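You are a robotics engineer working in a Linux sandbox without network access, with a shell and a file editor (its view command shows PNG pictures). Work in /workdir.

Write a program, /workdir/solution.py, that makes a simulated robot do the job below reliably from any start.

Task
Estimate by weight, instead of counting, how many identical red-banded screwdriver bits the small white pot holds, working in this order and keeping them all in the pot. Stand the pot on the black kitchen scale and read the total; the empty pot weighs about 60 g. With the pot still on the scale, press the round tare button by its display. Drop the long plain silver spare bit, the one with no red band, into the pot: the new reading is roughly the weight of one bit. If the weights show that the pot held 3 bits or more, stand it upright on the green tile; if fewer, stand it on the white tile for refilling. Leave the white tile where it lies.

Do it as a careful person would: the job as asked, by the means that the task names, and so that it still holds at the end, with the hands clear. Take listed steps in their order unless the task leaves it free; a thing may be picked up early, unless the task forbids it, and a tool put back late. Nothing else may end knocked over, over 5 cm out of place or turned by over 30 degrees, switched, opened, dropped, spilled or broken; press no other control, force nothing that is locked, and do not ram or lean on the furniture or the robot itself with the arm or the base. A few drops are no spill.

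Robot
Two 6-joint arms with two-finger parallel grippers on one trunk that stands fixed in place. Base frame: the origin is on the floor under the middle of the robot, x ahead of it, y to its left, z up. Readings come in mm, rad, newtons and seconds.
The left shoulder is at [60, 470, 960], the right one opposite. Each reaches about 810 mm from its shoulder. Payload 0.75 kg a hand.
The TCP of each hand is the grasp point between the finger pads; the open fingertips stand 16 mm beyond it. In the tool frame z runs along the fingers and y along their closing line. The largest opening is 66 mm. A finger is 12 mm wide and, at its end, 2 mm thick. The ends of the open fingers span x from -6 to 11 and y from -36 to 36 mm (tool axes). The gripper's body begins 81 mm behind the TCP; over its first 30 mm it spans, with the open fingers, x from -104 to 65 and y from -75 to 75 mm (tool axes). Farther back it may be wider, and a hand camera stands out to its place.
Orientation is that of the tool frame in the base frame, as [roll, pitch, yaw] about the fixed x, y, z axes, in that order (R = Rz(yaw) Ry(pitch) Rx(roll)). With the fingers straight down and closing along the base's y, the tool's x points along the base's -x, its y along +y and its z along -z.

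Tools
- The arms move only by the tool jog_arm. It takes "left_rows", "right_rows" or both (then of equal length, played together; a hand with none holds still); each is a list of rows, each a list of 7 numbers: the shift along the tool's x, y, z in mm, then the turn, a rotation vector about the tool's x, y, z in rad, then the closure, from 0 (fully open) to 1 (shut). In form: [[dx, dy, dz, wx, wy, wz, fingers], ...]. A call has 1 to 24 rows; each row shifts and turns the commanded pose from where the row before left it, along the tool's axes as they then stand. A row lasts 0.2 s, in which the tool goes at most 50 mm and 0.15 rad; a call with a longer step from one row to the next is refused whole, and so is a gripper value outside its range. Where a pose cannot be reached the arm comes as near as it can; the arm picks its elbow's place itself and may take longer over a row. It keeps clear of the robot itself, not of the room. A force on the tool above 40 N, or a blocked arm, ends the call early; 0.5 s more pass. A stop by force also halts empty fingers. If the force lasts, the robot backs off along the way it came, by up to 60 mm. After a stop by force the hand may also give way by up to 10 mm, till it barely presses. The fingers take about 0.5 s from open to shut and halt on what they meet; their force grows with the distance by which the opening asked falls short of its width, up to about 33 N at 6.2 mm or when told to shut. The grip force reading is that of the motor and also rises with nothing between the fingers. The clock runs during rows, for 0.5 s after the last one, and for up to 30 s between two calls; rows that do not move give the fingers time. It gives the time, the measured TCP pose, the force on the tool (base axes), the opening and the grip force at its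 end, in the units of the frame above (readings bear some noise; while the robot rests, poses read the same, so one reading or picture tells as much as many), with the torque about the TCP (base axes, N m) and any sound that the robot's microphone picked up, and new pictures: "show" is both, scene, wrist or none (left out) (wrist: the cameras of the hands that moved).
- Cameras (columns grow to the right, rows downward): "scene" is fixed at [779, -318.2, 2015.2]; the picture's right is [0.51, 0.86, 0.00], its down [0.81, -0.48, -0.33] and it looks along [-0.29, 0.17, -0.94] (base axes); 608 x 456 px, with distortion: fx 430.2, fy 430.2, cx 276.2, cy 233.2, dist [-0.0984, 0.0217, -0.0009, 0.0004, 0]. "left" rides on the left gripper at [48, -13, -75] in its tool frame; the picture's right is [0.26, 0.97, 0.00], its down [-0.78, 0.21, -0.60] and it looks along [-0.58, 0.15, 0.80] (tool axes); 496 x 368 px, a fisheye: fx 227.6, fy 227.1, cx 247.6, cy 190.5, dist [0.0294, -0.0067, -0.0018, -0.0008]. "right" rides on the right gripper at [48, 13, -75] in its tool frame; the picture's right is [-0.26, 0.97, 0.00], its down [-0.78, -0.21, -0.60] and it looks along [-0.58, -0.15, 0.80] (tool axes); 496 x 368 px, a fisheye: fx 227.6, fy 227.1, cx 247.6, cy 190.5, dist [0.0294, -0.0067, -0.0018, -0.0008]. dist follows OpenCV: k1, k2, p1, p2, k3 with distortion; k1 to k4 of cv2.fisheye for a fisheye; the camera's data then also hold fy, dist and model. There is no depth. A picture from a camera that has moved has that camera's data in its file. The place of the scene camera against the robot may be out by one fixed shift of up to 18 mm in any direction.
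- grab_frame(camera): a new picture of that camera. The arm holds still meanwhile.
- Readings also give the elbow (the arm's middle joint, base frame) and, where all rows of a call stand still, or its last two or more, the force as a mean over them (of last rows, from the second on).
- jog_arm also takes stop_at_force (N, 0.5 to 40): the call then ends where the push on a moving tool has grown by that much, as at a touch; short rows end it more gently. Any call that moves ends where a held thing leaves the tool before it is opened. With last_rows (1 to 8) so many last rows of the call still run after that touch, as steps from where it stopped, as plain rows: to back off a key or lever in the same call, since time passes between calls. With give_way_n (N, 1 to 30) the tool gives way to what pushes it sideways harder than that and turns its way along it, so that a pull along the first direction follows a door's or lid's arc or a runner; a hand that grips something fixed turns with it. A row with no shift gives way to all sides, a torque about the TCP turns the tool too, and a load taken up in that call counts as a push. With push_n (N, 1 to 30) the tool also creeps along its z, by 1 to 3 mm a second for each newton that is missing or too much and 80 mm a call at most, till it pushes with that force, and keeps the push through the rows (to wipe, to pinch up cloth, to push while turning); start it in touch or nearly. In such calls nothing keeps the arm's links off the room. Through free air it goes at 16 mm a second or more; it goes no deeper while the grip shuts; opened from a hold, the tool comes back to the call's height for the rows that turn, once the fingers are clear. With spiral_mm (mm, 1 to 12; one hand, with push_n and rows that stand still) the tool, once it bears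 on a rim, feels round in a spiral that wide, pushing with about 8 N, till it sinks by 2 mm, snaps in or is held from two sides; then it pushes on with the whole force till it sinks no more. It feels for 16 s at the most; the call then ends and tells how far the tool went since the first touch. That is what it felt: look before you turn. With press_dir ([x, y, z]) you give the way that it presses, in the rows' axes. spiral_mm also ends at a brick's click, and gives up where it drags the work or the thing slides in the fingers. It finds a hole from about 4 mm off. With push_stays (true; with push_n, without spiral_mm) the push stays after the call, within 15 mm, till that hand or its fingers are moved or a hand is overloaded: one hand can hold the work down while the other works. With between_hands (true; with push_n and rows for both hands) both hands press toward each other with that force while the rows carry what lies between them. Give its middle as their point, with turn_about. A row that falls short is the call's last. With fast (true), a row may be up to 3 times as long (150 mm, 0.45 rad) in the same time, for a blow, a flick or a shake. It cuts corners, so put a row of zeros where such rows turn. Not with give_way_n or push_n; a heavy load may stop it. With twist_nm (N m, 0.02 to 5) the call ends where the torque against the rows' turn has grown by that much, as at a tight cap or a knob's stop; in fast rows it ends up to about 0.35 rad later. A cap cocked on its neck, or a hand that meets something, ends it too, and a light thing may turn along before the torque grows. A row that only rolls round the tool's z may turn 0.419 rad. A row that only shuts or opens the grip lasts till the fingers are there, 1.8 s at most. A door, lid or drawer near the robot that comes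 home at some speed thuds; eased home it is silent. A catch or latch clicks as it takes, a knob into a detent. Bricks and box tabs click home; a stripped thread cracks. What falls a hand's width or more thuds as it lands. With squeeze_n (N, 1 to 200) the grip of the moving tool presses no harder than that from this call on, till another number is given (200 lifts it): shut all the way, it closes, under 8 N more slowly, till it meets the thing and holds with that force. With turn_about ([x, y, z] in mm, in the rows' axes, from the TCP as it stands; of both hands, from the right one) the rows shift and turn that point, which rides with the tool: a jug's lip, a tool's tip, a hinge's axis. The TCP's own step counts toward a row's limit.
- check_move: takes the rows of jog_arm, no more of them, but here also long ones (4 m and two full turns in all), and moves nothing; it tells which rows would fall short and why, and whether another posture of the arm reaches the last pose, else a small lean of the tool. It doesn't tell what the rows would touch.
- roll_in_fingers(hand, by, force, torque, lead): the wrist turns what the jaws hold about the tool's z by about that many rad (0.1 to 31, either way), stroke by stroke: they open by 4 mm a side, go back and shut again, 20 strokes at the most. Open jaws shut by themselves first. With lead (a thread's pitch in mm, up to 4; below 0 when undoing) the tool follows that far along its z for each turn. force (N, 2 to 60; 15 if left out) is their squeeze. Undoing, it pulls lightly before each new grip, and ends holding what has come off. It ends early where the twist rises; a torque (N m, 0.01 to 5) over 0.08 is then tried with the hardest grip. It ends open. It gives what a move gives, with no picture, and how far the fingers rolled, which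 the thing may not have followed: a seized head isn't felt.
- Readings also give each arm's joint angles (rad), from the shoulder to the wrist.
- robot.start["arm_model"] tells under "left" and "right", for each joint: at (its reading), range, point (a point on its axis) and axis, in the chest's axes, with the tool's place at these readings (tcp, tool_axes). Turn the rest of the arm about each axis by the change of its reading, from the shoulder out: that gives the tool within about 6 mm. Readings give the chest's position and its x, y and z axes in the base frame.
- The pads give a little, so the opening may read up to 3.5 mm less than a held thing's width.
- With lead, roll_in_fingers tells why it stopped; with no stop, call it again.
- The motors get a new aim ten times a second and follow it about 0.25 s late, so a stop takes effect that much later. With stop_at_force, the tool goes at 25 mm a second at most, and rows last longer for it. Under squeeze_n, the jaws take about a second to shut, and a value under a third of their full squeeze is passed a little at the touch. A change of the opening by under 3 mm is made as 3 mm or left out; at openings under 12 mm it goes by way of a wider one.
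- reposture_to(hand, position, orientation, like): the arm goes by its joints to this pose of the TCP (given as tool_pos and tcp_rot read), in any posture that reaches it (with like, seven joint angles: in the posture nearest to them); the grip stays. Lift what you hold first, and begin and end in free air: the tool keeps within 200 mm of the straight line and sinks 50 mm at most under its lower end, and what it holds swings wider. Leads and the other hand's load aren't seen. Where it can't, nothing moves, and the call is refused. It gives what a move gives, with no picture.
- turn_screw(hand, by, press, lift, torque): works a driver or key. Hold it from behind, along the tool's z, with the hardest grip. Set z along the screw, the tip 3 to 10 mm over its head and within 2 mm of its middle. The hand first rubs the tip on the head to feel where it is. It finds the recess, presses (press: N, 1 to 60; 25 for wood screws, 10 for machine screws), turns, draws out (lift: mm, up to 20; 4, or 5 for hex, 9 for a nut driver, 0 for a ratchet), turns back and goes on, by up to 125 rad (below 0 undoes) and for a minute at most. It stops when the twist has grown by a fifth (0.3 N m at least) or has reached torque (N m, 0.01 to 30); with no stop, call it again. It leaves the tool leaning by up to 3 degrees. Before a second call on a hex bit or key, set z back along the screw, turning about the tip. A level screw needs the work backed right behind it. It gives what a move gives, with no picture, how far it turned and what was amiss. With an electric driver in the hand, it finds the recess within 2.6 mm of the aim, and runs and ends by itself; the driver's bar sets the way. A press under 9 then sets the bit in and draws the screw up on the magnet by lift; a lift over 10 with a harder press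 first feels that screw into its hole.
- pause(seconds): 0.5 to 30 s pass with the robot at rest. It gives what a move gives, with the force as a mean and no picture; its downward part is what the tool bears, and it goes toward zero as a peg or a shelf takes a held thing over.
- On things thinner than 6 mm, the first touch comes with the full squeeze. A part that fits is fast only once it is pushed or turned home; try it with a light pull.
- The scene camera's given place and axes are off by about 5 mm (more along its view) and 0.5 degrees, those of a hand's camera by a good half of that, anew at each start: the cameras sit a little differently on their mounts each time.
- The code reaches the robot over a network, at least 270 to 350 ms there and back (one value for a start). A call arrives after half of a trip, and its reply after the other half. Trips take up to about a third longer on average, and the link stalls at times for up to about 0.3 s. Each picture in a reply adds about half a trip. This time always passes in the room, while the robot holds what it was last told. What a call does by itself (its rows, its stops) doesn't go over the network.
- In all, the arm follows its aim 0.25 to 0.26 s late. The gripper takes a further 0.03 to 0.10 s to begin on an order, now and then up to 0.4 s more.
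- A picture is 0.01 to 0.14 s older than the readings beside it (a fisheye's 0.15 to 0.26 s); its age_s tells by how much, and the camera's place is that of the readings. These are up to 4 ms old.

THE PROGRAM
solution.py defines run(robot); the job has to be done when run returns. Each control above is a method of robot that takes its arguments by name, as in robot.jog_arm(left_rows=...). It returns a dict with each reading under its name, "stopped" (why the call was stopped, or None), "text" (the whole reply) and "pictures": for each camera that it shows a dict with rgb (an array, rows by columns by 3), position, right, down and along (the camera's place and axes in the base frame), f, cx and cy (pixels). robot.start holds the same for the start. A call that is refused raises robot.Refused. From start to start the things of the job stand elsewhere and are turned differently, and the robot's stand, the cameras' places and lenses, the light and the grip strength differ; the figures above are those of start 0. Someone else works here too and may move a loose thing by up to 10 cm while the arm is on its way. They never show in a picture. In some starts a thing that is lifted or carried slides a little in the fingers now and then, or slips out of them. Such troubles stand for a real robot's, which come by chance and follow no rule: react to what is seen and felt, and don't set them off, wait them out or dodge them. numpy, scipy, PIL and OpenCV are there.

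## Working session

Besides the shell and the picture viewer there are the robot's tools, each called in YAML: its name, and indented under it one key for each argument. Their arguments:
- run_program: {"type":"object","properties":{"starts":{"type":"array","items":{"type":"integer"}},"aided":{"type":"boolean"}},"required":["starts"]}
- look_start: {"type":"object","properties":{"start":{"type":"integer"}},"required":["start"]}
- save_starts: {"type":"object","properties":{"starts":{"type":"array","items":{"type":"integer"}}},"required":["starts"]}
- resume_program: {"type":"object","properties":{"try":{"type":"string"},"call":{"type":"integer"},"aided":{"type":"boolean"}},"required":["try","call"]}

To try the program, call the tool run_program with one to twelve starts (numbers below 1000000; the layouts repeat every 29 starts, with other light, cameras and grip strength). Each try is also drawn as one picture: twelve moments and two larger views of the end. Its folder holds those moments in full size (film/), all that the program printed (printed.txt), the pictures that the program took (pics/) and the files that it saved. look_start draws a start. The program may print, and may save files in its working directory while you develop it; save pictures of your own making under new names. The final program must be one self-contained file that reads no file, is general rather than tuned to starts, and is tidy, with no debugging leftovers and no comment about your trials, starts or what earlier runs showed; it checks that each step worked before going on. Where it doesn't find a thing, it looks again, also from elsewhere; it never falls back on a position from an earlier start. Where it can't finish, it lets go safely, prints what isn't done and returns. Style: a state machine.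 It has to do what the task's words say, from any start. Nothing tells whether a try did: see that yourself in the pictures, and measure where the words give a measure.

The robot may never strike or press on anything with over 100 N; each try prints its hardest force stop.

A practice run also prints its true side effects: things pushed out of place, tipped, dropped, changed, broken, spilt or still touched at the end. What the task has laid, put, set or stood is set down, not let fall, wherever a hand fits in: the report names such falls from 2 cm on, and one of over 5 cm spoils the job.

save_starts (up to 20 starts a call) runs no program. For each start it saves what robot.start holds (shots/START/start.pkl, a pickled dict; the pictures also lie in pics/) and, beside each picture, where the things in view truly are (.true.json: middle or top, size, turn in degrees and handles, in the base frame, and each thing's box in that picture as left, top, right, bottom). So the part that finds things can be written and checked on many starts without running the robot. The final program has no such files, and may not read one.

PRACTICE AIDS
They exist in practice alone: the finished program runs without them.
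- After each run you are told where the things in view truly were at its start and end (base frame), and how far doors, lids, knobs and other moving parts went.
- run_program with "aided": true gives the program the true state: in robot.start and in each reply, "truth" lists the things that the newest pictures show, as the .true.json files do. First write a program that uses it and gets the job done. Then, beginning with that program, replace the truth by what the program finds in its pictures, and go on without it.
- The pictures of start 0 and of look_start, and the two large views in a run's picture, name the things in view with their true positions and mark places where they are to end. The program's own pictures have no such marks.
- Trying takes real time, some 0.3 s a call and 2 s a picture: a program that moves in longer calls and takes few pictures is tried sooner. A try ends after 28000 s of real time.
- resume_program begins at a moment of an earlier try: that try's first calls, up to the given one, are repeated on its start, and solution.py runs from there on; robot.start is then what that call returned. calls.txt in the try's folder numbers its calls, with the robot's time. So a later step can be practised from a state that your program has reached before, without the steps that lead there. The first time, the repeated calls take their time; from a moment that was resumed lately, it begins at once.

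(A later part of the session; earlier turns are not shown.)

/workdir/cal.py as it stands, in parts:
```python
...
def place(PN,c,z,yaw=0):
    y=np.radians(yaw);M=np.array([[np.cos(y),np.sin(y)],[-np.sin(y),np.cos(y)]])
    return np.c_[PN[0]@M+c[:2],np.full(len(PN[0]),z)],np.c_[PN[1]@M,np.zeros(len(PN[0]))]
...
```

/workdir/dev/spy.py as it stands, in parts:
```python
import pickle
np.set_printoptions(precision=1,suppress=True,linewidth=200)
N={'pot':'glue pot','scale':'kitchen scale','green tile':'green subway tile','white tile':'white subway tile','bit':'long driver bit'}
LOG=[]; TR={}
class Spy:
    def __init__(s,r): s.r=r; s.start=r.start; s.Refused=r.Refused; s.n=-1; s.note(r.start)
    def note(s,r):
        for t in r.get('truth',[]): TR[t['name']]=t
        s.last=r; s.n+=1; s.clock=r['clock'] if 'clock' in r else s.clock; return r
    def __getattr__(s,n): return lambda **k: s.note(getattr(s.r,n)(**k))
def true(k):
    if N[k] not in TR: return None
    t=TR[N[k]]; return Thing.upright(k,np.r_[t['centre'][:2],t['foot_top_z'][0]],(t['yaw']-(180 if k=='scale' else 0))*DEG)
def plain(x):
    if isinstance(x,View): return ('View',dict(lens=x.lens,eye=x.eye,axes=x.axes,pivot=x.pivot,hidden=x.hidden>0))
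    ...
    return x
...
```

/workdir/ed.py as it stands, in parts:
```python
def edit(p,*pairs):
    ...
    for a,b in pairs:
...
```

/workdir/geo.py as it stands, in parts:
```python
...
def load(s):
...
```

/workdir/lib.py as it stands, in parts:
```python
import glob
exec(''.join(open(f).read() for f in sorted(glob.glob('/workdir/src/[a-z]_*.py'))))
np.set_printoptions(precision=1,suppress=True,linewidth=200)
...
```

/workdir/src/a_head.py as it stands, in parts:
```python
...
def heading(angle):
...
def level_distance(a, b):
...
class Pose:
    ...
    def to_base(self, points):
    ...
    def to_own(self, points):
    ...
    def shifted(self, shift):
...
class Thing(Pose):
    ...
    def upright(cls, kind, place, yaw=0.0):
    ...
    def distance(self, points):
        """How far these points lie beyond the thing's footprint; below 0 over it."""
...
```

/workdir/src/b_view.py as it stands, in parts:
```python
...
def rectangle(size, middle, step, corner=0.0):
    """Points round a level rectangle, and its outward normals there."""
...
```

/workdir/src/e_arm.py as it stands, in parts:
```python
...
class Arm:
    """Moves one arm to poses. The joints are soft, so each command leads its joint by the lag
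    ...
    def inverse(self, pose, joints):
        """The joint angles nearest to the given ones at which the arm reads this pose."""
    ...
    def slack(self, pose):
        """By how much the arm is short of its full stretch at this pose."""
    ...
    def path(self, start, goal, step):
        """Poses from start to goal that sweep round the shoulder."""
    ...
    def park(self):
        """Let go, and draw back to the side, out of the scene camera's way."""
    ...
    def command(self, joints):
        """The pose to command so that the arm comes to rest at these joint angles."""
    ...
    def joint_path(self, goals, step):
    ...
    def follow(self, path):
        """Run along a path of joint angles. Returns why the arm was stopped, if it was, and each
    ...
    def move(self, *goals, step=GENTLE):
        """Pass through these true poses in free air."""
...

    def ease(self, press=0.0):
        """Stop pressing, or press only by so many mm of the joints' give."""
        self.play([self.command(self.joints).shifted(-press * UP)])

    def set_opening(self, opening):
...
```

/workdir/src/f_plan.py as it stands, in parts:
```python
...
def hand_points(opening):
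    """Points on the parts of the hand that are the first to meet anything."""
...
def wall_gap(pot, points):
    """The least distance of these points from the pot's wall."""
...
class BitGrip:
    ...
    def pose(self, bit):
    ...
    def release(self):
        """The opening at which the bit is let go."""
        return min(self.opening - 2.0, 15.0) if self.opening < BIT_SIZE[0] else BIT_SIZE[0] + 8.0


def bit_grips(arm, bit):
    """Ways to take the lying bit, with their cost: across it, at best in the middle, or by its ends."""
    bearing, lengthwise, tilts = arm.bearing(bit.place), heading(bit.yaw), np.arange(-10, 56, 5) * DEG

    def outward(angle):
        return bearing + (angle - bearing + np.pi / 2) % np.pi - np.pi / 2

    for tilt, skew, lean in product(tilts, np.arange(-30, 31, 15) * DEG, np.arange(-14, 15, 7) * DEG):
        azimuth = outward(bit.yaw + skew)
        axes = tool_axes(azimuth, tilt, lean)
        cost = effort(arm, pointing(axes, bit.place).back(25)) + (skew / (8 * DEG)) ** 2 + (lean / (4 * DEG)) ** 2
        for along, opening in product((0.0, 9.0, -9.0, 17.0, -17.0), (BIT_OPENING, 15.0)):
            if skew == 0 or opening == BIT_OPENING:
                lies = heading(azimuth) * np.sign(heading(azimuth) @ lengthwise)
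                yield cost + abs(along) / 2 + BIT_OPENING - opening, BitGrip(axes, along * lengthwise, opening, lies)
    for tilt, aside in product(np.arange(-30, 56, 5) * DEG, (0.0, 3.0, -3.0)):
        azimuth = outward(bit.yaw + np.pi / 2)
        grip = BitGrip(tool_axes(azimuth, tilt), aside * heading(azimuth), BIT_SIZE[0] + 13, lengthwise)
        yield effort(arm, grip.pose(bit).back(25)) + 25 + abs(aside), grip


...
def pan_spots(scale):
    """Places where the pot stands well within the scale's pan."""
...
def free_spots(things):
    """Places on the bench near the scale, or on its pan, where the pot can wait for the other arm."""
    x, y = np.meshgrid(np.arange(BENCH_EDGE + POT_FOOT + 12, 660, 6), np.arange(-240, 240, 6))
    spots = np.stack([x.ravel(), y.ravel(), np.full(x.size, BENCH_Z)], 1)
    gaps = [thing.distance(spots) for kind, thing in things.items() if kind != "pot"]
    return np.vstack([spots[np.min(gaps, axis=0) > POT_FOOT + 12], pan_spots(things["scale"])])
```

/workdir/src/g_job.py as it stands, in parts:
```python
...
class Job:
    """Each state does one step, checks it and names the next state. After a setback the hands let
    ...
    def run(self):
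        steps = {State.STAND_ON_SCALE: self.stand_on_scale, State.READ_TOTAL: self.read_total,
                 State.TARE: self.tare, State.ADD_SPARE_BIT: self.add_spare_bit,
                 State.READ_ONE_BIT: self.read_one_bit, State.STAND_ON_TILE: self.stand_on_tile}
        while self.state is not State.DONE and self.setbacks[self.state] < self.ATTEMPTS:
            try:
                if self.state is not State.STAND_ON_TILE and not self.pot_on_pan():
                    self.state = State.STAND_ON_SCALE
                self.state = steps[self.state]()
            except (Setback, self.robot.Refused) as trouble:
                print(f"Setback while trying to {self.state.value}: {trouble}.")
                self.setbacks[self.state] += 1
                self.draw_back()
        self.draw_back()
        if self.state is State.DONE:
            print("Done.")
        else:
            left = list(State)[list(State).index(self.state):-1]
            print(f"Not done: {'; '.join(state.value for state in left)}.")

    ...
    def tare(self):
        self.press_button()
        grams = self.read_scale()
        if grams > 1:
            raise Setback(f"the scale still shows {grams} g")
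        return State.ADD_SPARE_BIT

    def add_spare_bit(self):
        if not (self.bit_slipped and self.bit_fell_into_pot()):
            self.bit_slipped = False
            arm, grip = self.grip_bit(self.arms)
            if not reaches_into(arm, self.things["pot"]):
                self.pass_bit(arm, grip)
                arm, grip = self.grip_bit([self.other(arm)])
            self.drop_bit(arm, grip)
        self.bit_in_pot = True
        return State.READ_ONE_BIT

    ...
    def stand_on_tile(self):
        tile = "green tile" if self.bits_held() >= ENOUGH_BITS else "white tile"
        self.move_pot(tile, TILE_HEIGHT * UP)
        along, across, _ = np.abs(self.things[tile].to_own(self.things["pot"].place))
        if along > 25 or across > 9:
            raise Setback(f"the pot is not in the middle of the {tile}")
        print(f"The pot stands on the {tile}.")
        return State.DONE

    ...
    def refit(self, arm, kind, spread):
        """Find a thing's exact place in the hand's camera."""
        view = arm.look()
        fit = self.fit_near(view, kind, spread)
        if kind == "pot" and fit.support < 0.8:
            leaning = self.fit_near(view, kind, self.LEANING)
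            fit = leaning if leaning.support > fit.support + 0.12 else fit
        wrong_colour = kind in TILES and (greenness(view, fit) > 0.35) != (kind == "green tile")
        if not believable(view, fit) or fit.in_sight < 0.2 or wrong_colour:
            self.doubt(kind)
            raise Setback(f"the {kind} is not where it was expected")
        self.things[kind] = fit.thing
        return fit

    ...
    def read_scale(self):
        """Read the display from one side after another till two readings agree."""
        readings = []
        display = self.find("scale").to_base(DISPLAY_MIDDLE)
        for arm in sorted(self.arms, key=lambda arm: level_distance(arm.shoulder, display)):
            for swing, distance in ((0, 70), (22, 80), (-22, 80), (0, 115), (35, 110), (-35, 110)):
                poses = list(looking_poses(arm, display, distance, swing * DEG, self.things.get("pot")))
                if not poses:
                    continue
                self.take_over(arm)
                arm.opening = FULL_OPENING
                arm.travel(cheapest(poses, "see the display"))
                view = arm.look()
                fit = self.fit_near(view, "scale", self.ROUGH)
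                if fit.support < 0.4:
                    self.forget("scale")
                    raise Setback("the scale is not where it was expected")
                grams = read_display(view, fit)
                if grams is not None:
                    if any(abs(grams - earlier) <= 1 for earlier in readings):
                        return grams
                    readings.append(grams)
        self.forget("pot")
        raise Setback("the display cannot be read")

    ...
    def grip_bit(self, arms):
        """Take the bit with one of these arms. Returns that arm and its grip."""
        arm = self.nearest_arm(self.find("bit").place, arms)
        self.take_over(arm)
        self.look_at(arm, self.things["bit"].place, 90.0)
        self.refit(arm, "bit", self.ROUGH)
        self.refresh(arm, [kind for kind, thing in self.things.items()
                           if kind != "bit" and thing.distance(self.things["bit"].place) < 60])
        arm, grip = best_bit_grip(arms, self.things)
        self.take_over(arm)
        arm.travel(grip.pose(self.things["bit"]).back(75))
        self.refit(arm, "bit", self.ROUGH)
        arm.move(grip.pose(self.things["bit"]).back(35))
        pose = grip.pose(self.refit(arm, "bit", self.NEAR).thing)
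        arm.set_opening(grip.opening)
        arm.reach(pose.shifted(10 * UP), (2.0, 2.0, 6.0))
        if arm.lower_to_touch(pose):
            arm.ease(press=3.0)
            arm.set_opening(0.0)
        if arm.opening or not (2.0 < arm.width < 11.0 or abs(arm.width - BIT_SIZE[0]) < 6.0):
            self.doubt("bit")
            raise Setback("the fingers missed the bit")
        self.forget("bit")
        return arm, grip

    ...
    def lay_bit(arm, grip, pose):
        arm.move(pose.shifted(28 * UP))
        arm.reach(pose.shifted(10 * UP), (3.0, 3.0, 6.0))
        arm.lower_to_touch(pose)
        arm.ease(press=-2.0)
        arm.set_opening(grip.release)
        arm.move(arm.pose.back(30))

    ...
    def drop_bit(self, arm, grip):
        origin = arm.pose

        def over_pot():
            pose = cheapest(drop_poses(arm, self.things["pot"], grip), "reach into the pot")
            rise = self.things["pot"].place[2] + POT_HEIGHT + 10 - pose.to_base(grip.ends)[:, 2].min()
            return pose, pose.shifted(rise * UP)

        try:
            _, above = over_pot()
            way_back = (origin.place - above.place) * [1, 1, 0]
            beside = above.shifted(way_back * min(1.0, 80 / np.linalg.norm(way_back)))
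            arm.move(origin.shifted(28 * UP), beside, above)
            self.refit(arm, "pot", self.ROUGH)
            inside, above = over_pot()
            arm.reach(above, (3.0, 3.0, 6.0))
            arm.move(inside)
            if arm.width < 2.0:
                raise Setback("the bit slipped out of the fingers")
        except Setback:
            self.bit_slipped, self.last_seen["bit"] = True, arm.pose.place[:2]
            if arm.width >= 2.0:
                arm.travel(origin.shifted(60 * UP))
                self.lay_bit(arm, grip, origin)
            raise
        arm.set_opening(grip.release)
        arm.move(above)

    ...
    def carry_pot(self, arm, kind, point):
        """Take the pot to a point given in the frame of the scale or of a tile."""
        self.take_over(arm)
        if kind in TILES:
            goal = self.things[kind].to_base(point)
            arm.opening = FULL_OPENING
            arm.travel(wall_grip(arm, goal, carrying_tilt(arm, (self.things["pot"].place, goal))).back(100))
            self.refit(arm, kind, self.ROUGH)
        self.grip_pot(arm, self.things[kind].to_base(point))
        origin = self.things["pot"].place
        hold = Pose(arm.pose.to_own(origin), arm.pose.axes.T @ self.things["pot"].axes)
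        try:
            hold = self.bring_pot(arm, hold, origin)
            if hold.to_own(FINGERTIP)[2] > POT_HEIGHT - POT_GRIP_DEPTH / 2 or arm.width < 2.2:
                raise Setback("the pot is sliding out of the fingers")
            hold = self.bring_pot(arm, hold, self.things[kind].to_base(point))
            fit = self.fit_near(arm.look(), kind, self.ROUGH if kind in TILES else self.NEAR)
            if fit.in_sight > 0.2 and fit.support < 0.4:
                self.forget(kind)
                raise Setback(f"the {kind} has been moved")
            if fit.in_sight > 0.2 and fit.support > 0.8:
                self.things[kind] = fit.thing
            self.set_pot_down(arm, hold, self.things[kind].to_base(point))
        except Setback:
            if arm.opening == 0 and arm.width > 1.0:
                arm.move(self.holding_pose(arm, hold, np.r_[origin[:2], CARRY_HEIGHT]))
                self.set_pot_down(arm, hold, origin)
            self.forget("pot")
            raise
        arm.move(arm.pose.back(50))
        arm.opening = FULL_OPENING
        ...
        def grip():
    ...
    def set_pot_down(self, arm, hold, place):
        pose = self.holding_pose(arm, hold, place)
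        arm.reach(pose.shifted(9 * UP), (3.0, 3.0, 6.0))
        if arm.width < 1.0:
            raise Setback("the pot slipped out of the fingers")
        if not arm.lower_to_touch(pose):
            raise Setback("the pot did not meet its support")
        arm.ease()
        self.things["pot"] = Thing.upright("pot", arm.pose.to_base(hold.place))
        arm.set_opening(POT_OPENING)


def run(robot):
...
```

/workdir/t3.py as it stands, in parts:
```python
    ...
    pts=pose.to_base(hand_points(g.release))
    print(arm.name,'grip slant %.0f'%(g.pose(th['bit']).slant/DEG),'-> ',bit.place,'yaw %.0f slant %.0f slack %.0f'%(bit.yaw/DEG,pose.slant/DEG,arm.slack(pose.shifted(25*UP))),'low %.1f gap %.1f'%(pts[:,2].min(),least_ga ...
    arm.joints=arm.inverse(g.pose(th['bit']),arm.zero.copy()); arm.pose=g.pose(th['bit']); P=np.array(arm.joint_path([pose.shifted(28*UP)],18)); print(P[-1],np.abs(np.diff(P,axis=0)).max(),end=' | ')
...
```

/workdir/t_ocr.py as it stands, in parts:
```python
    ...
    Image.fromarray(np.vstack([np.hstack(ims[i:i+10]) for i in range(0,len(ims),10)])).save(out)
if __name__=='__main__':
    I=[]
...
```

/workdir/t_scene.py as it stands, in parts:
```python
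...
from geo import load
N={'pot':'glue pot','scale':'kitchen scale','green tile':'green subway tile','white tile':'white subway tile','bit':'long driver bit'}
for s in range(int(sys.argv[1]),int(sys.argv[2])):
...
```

View /tmp/a.png

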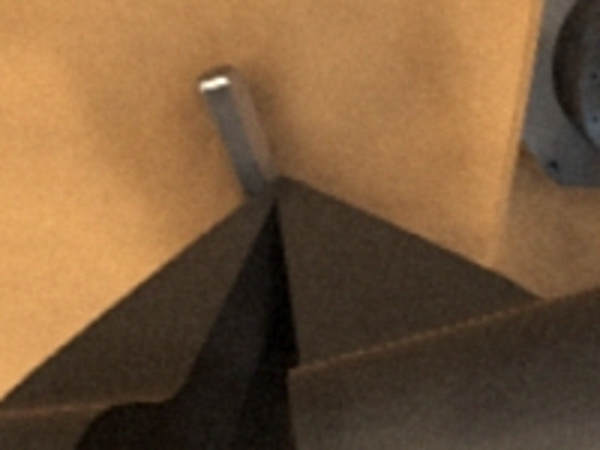

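```bash
cd /workdir && cat > /tmp/e.py <<'E'
import sys; sys.path.insert(0,'/workdir')
from ed import edit
edit('src/e_arm.py',
('''    def ease(self, press=0.0):
        """Stop pressing, or press only by so many mm of the joints' give."""
        self.play([self.command(self.joints).shifted(-press * UP)])
''','''    def press(self, give):
        """Press down by so many mm of the joints' give; 0 takes the load off."""
        self.play([self.command(self.joints).shifted(-give * UP)])
'''))
edit('src/f_plan.py',
('''        """The opening at which the bit is let go."""
        return min(self.opening - 2.0, 15.0) if self.opening < BIT_SIZE[0] else BIT_SIZE[0] + 8.0
''','''        """The opening at which the fingers just clear the bit."""
        return 13.0 if self.opening < BIT_SIZE[0] else BIT_SIZE[0] + 7.0
'''),
('product((0.0, 9.0, -9.0, 17.0, -17.0), (BIT_OPENING, 15.0))','product((0.0, 9.0, -9.0, 17.0, -17.0), (BIT_OPENING, 16.0))'),
('''    """Places on the bench near the scale, or on its pan, where the pot can wait for the other arm."""
    x, y = np.meshgrid(np.arange(BENCH_EDGE + POT_FOOT + 12, 660, 6), np.arange(-240, 240, 6))
    spots = np.stack([x.ravel(), y.ravel(), np.full(x.size, BENCH_Z)], 1)
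    gaps = [thing.distance(spots) for kind, thing in things.items() if kind != "pot"]
    return np.vstack([spots[np.min(gaps, axis=0) > POT_FOOT + 12], pan_spots(things["scale"])])
''','''    """Places on the bench, or on the scale clear of its button, where the pot can wait for the other arm."""
    x, y = np.meshgrid(np.arange(BENCH_EDGE + POT_FOOT + 12, 680, 4), np.arange(-240, 240, 4))
    spots, scale = np.stack([x.ravel(), y.ravel(), np.full(x.size, BENCH_Z)], 1), things["scale"]
    on_bench = np.min([thing.distance(spots) for kind, thing in things.items() if kind != "pot"], 0) > POT_FOOT + 10
    from_button = np.linalg.norm((spots - scale.to_base(BUTTON_TOP))[:, :2], axis=1)
    on_scale = (scale.distance(spots) < -POT_FOOT - 2) & (from_button > POT_FOOT + 18)
    return np.vstack([spots[on_bench], spots[on_scale] + SCALE_HEIGHT * UP])
'''))
edit('src/g_job.py',
('''            arm.ease(press=3.0)
            arm.set_opening(0.0)
''','''            # A finger that bears on the bench drags the hand as it closes, so most of the way is unloaded.
            arm.opening = grip.release
            arm.press(0.0)
            arm.press(6.0)
            arm.set_opening(0.0)
'''),
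('arm.ease(press=-2.0)','arm.press(-2.0)'),
('arm.ease()','arm.press(0.0)'),
('''            way_back = (origin.place - above.place) * [1, 1, 0]
            beside = above.shifted(way_back * min(1.0, 80 / np.linalg.norm(way_back)))
            arm.move(origin.shifted(28 * UP), beside, above)
''','''            start = origin.shifted(28 * UP)
            beside = min(arm.path(start, above, 10.0), key=lambda pose: abs(level_distance(pose.place, above.place) - 80))
            arm.move(start, beside.shifted(UP * (above.place - beside.place)[2]), above)
'''))
E
python /tmp/e.py && ./devbuild.sh && cat > mock.py <<'E'
"""Kinematic mock: perception = truth + per-arm offset; checks planning and clearances."""
from lib import *
from geo import load
import sys,builtins,time
NAMES={'pot':'glue pot','scale':'kitchen scale','green tile':'green subway tile','white tile':'white subway tile','bit':'long driver bit'}
class Refused(Exception): pass
class World:
    def __init__(w,seed,lay=None,white=False,shuffle=0):
        rng=w.rng=np.random.default_rng(seed); lay=seed%29 if lay is None else lay
        S,T=load(lay); t={x['name']:x for x in T} if isinstance(T,list) else T
        w.start=S; w.Refused=Refused; w.th={}
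        for k,n in NAMES.items():
            if n in t: w.th[k]=Thing.upright(k,np.r_[t[n]['centre'][:2],860.],(t[n]['yaw']-180*(k=='scale'))*DEG)
        if 'scale' not in w.th: w.th['scale']=Thing.upright('scale',np.array({10:[654,-80,860.],22:[620,-120,860.],23:[620,-142,860.]}[lay]))
        for k in ('bit','pot','green tile','white tile'):
            if rng.random()<shuffle: w.shove(k)
        w.err={n:np.r_[rng.normal(size=2).clip(-2,2)*6,0] for n in('left','right')}
        w.held=None; w.tare=0; w.inpot=False; w.total=71 if white else 126; w.gap={}; w.log=[]; w.minslack=999; w.maxtilt=0; w.carries=0; w.grips=0
    def shove(w,k):
        for _ in range(200):
            o=w.th[k]; n=Thing.upright(k,o.place+heading(w.rng.uniform(0,7))*w.rng.uniform(30,100),o.yaw)
            pts=n.to_base(rectangle(FOOTPRINTS[k][0],np.zeros(3),10,FOOTPRINTS[k][1]*.99)[0])
            if pts[:,0].min()>500 and pts[:,0].max()<790 and all(t.distance(pts).min()>4 for j,t in w.th.items() if j!=k): w.th[k]=n; return
    def grams(w):
        on=w.th['scale'].distance(w.th['pot'].place)<-20
        return on*(w.total+11*w.inpot)
def install(w):
    G=globals()
    Arm.fit_camera_mount=lambda s,p:None
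    def settle(s,pose):
        s.joints=s.inverse(pose,s.joints); s.read=s.pose=s.aim=pose
        if (s.joints<s.limits[:,0]).any() or (s.joints>s.limits[:,1]).any(): w.log.append('LIMIT')
        true=pose.shifted(-w.err[s.name]); w.minslack=min(w.minslack,s.slack(pose)); w.maxtilt=max(w.maxtilt,pose.slant/DEG)
        if w.held and w.held[0] is s:
            _,k,rel=w.held; w.th[k]=Thing(true.to_base(rel.place),true.axes@rel.axes,k)
        fr=[f for f in (sys._getframe(i).f_code.co_name for i in range(2,7)) if hasattr(Job,f)]+['?']
        pts=true.to_base(hand_points(round(min(max(s.opening,0),66))))
        hb=w.held and w.held[1]=='bit'
        if hb: pts=np.vstack([pts,w.th['bit'].to_base([[x,0,3] for x in(-25,-12,0,12,25)])])
        if not(w.held and w.held[1]=='pot') and fr[0] not in('set_pot_down',) and not (fr[0]=='grip_pot' and s.opening==0): note('pot',fr[0],wall_gap(w.th['pot'],pts))
        for k in TOPS:
            if fr[0] in('press_button',) or (k!='scale' and fr[0] in('grip_bit','lay_bit')): continue
            note(k,fr[0],np.hypot(np.maximum(w.th[k].distance(pts),0),np.maximum(pts[:,2]-860-TOPS[k],0)).min())
        if s.opening==0 and s.width>0 and not w.held:
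            tip=true.to_base(FINGERTIP); s.width=0
            for k,ok in(('pot',wall_gap(w.th['pot'],tip[None])<6),('bit',not w.inpot and np.linalg.norm(w.th['bit'].place-tip)<22)):
                if ok and fr[0]!='press_button':
                    w.held=(s,k,Pose(true.to_own(w.th[k].place),true.axes.T@w.th[k].axes)); s.width=4.5; w.carries+=k=='pot'; w.grips+=k=='bit'; break
        elif s.opening>0:
            s.width=s.opening
            if w.held and w.held[0] is s:
                k=w.held[1]; w.held=None; t=w.th[k]
                if k=='bit' and w.th['pot'].distance(t.place)<-10: w.inpot=True
                z=860+max([0]+[h for j,h in TOPS.items() if w.th[j].distance(t.place)<0])
                w.th[k]=Thing.upright(k,np.r_[t.place[:2],z],t.yaw)
    def note(k,fr,g):
        if g<w.gap.get((k,fr),999): w.gap[k,fr]=g
    def play(s,cs):
        for c in cs: settle(s,c)
    Arm.play=play
    Arm.LAG=Arm.LAG*0
    def set_aim(s,p,posture): s.joints=s.inverse(p,np.array(posture)[s.JOINTS]); s.read=s.pose=s.aim=p
    Arm.set_aim=set_aim
    def ltt(s,goal,beyond=20):
        s.follow(s.joint_path([goal],GENTLE))
        if sys._getframe(1).f_code.co_name=='press_button': w.tare=w.grams()
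        return True
    Arm.lower_to_touch=ltt; Arm.press=lambda s,g:play(s,[s.aim])
    class V:
        from_hand=True
        def __init__(v,e): v.e=e
    Arm.look=lambda s:V(w.err[s.name])
    def sv(s):
        for a in s.arms: a.park()
        return V(w.err['right']+np.r_[w.rng.normal(size=2)*3,0])
    Job.scene_view=sv
    def si(s,v,k): s.things[k]=Thing(w.th[k].place+v.e,w.th[k].axes,k)
    Job.search_in=si
    Job.fit_near=lambda s,v,k,sp:Fit(Thing(w.th[k].place+v.e,w.th[k].axes,k),np.zeros(3),1.0,1.0)
    G['greenness']=lambda v,f:float(f.thing.kind=='green tile')
    G['read_display']=lambda v,f:w.grams()-w.tare
    G['print']=lambda *a:w.log.append(' '.join(map(str,a)))
if __name__=='__main__':
    a,b,sh=int(sys.argv[1]),int(sys.argv[2]),float(sys.argv[3]); white=len(sys.argv)>4; GAP={}; st=Counter()
    for seed in range(a,b):
        w=World(seed,shuffle=sh,white=white); install(w); j=Job(w); j.scene_error=np.zeros(3); j.run()
        bad=[l for l in w.log if 'Setback' in l or 'Not' in l or 'LIMIT' in l]
        st['carries',w.carries]+=1; st['grips',w.grips]+=1; st['ok',w.log[-1]=='Done.']+=1; st['slack',int(w.minslack//10*10)]+=1
        low={k:round(g,1) for k,g in w.gap.items() if g<2.5}
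        if bad or low: builtins.print(seed,seed%29,dict(Counter(l.replace('Setback while trying to ','')[:110] for l in bad)),low,'slack %.0f'%w.minslack,*([{k:t.place[:2] for k,t in w.th.items()}] if bad else []))
        for k,g in w.gap.items(): GAP[k]=min(GAP.get(k,999),g)
    builtins.print(sorted(st.items())); builtins.print({k:round(g) for k,g in GAP.items() if g<15})
E
time python mock.py 0 58 0 | sed 's/array//g; s/np.float64//g'
```

```text
Traceback (most recent call last):
  File "/workdir/mock.py", line 86, in <module>
    w=World(seed,shuffle=sh,white=white); install(w); j=Job(w); j.scene_error=np.zeros(3); j.run()
                                                                                           ~~~~~^^
  File "<string>", line 1123, in run
  File "<string>", line 1148, in read_total
  File "<string>", line 1348, in read_scale
  File "<string>", line 587, in read_display
  File "<string>", line 549, in display_ink
  File "<string>", line 299, in project
AttributeError: 'V' object has no attribute 'project'

real	0m1.311s
user	0m1.424s
sys	0m0.056s
```

```bash
cd /workdir && wc -l src/* && cat mock.py && cat lib.py && cat build.sh devbuild.sh
```

```text
  125 src/a_head.py
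  227 src/b_view.py
  165 src/c_search.py
   75 src/d_display.py
  277 src/e_arm.py
  209 src/f_plan.py
  491 src/g_job.py
 1569 total
"""Kinematic mock: perception = truth + per-arm offset; checks planning and clearances."""
from lib import *
from geo import load
import sys,builtins,time
NAMES={'pot':'glue pot','scale':'kitchen scale','green tile':'green subway tile','white tile':'white subway tile','bit':'long driver bit'}
class Refused(Exception): pass
class World:
    def __init__(w,seed,lay=None,white=False,shuffle=0):
        rng=w.rng=np.random.default_rng(seed); lay=seed%29 if lay is None else lay
        S,T=load(lay); t={x['name']:x for x in T} if isinstance(T,list) else T
        w.start=S; w.Refused=Refused; w.th={}
        for k,n in NAMES.items():
            if n in t: w.th[k]=Thing.upright(k,np.r_[t[n]['centre'][:2],860.],(t[n]['yaw']-180*(k=='scale'))*DEG)
        if 'scale' not in w.th: w.th['scale']=Thing.upright('scale',np.array({10:[654,-80,860.],22:[620,-120,860.],23:[620,-142,860.]}[lay]))
        for k in ('bit','pot','green tile','white tile'):
            if rng.random()<shuffle: w.shove(k)
        w.err={n:np.r_[rng.normal(size=2).clip(-2,2)*6,0] for n in('left','right')}
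        w.held=None; w.tare=0; w.inpot=False; w.total=71 if white else 126; w.gap={}; w.log=[]; w.minslack=999; w.maxtilt=0; w.carries=0; w.grips=0
    def shove(w,k):
        for _ in range(200):
            o=w.th[k]; n=Thing.upright(k,o.place+heading(w.rng.uniform(0,7))*w.rng.uniform(30,100),o.yaw)
            pts=n.to_base(rectangle(FOOTPRINTS[k][0],np.zeros(3),10,FOOTPRINTS[k][1]*.99)[0])
            if pts[:,0].min()>500 and pts[:,0].max()<790 and all(t.distance(pts).min()>4 for j,t in w.th.items() if j!=k): w.th[k]=n; return
    def grams(w):
        on=w.th['scale'].distance(w.th['pot'].place)<-20
        return on*(w.total+11*w.inpot)
def install(w):
    G=globals()
    Arm.fit_camera_mount=lambda s,p:None
    def settle(s,pose):
        s.joints=s.inverse(pose,s.joints); s.read=s.pose=s.aim=pose
        if (s.joints<s.limits[:,0]).any() or (s.joints>s.limits[:,1]).any(): w.log.append('LIMIT')
        true=pose.shifted(-w.err[s.name]); w.minslack=min(w.minslack,s.slack(pose)); w.maxtilt=max(w.maxtilt,pose.slant/DEG)
        if w.held and w.held[0] is s:
            _,k,rel=w.held; w.th[k]=Thing(true.to_base(rel.place),true.axes@rel.axes,k)
        fr=[f for f in (sys._getframe(i).f_code.co_name for i in range(2,7)) if hasattr(Job,f)]+['?']
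        pts=true.to_base(hand_points(round(min(max(s.opening,0),66))))
        hb=w.held and w.held[1]=='bit'
        if hb: pts=np.vstack([pts,w.th['bit'].to_base([[x,0,3] for x in(-25,-12,0,12,25)])])
        if not(w.held and w.held[1]=='pot') and fr[0] not in('set_pot_down',) and not (fr[0]=='grip_pot' and s.opening==0): note('pot',fr[0],wall_gap(w.th['pot'],pts))
        for k in TOPS:
            if fr[0] in('press_button',) or (k!='scale' and fr[0] in('grip_bit','lay_bit')): continue
            note(k,fr[0],np.hypot(np.maximum(w.th[k].distance(pts),0),np.maximum(pts[:,2]-860-TOPS[k],0)).min())
        if s.opening==0 and s.width>0 and not w.held:
            tip=true.to_base(FINGERTIP); s.width=0
            for k,ok in(('pot',wall_gap(w.th['pot'],tip[None])<6),('bit',not w.inpot and np.linalg.norm(w.th['bit'].place-tip)<22)):
                if ok and fr[0]!='press_button':
                    w.held=(s,k,Pose(true.to_own(w.th[k].place),true.axes.T@w.th[k].axes)); s.width=4.5; w.carries+=k=='pot'; w.grips+=k=='bit'; break
        elif s.opening>0:
            s.width=s.opening
            if w.held and w.held[0] is s:
                k=w.held[1]; w.held=None; t=w.th[k]
                if k=='bit' and w.th['pot'].distance(t.place)<-10: w.inpot=True
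                z=860+max([0]+[h for j,h in TOPS.items() if w.th[j].distance(t.place)<0])
                w.th[k]=Thing.upright(k,np.r_[t.place[:2],z],t.yaw)
    def note(k,fr,g):
        if g<w.gap.get((k,fr),999): w.gap[k,fr]=g
    def play(s,cs):
        for c in cs: settle(s,c)
    Arm.play=play
    Arm.LAG=Arm.LAG*0
    def set_aim(s,p,posture): s.joints=s.inverse(p,np.array(posture)[s.JOINTS]); s.read=s.pose=s.aim=p
    Arm.set_aim=set_aim
    def ltt(s,goal,beyond=20):
        s.follow(s.joint_path([goal],GENTLE))
        if sys._getframe(1).f_code.co_name=='press_button': w.tare=w.grams()
        return True
    Arm.lower_to_touch=ltt; Arm.press=lambda s,g:play(s,[s.aim])
    class V:
        from_hand=True
        def __init__(v,e): v.e=e
    Arm.look=lambda s:V(w.err[s.name])
    def sv(s):
        for a in s.arms: a.park()
        return V(w.err['right']+np.r_[w.rng.normal(size=2)*3,0])
    Job.scene_view=sv
    def si(s,v,k): s.things[k]=Thing(w.th[k].place+v.e,w.th[k].axes,k)
    Job.search_in=si
    Job.fit_near=lambda s,v,k,sp:Fit(Thing(w.th[k].place+v.e,w.th[k].axes,k),np.zeros(3),1.0,1.0)
    G['greenness']=lambda v,f:float(f.thing.kind=='green tile')
    G['read_display']=lambda v,f:w.grams()-w.tare
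    G['print']=lambda *a:w.log.append(' '.join(map(str,a)))
if __name__=='__main__':
    a,b,sh=int(sys.argv[1]),int(sys.argv[2]),float(sys.argv[3]); white=len(sys.argv)>4; GAP={}; st=Counter()
    for seed in range(a,b):
        w=World(seed,shuffle=sh,white=white); install(w); j=Job(w); j.scene_error=np.zeros(3); j.run()
        bad=[l for l in w.log if 'Setback' in l or 'Not' in l or 'LIMIT' in l]
        st['carries',w.carries]+=1; st['grips',w.grips]+=1; st['ok',w.log[-1]=='Done.']+=1; st['slack',int(w.minslack//10*10)]+=1
        low={k:round(g,1) for k,g in w.gap.items() if g<2.5}
        if bad or low: builtins.print(seed,seed%29,dict(Counter(l.replace('Setback while trying to ','')[:110] for l in bad)),low,'slack %.0f'%w.minslack,*([{k:t.place[:2] for k,t in w.th.items()}] if bad else []))
        for k,g in w.gap.items(): GAP[k]=min(GAP.get(k,999),g)
    builtins.print(sorted(st.items())); builtins.print({k:round(g) for k,g in GAP.items() if g<15})
import glob
exec(''.join(open(f).read() for f in sorted(glob.glob('/workdir/src/[a-z]_*.py'))))
np.set_printoptions(precision=1,suppress=True,linewidth=200)
import pickle
def unplain(x):
    if isinstance(x,tuple) and len(x)==2 and isinstance(x[0],str) and isinstance(x[1],dict):
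        if x[0]=='View':
            d=x[1]; v=View(d['lens']); v.eye,v.axes,v.pivot,v.hidden=d['eye'],d['axes'],d['pivot'],d['hidden'].astype(np.float32); return v
        if x[0]=='Thing' and 'yaw' in x[1]: return Thing.upright(**x[1])
        return globals()[x[0]](**{k:unplain(v) for k,v in x[1].items()})
    return x
def loadlog(d): return [{k:unplain(v) for k,v in e.items()} for e in pickle.load(open(f'/workdir/runs/{d}/log.pkl','rb'))]
#!/bin/bash
# build.sh [extra file]: concatenates the parts into solution.py
cd /workdir; cat src/[a-z]_*.py $1 > solution.py
#!/bin/bash
cd /workdir; { echo; echo "import sys"; cat dev/spy.py dev/wrap.py $1; echo; } > /tmp/x.py; ./build.sh /tmp/x.py; python -c "import solution"
```

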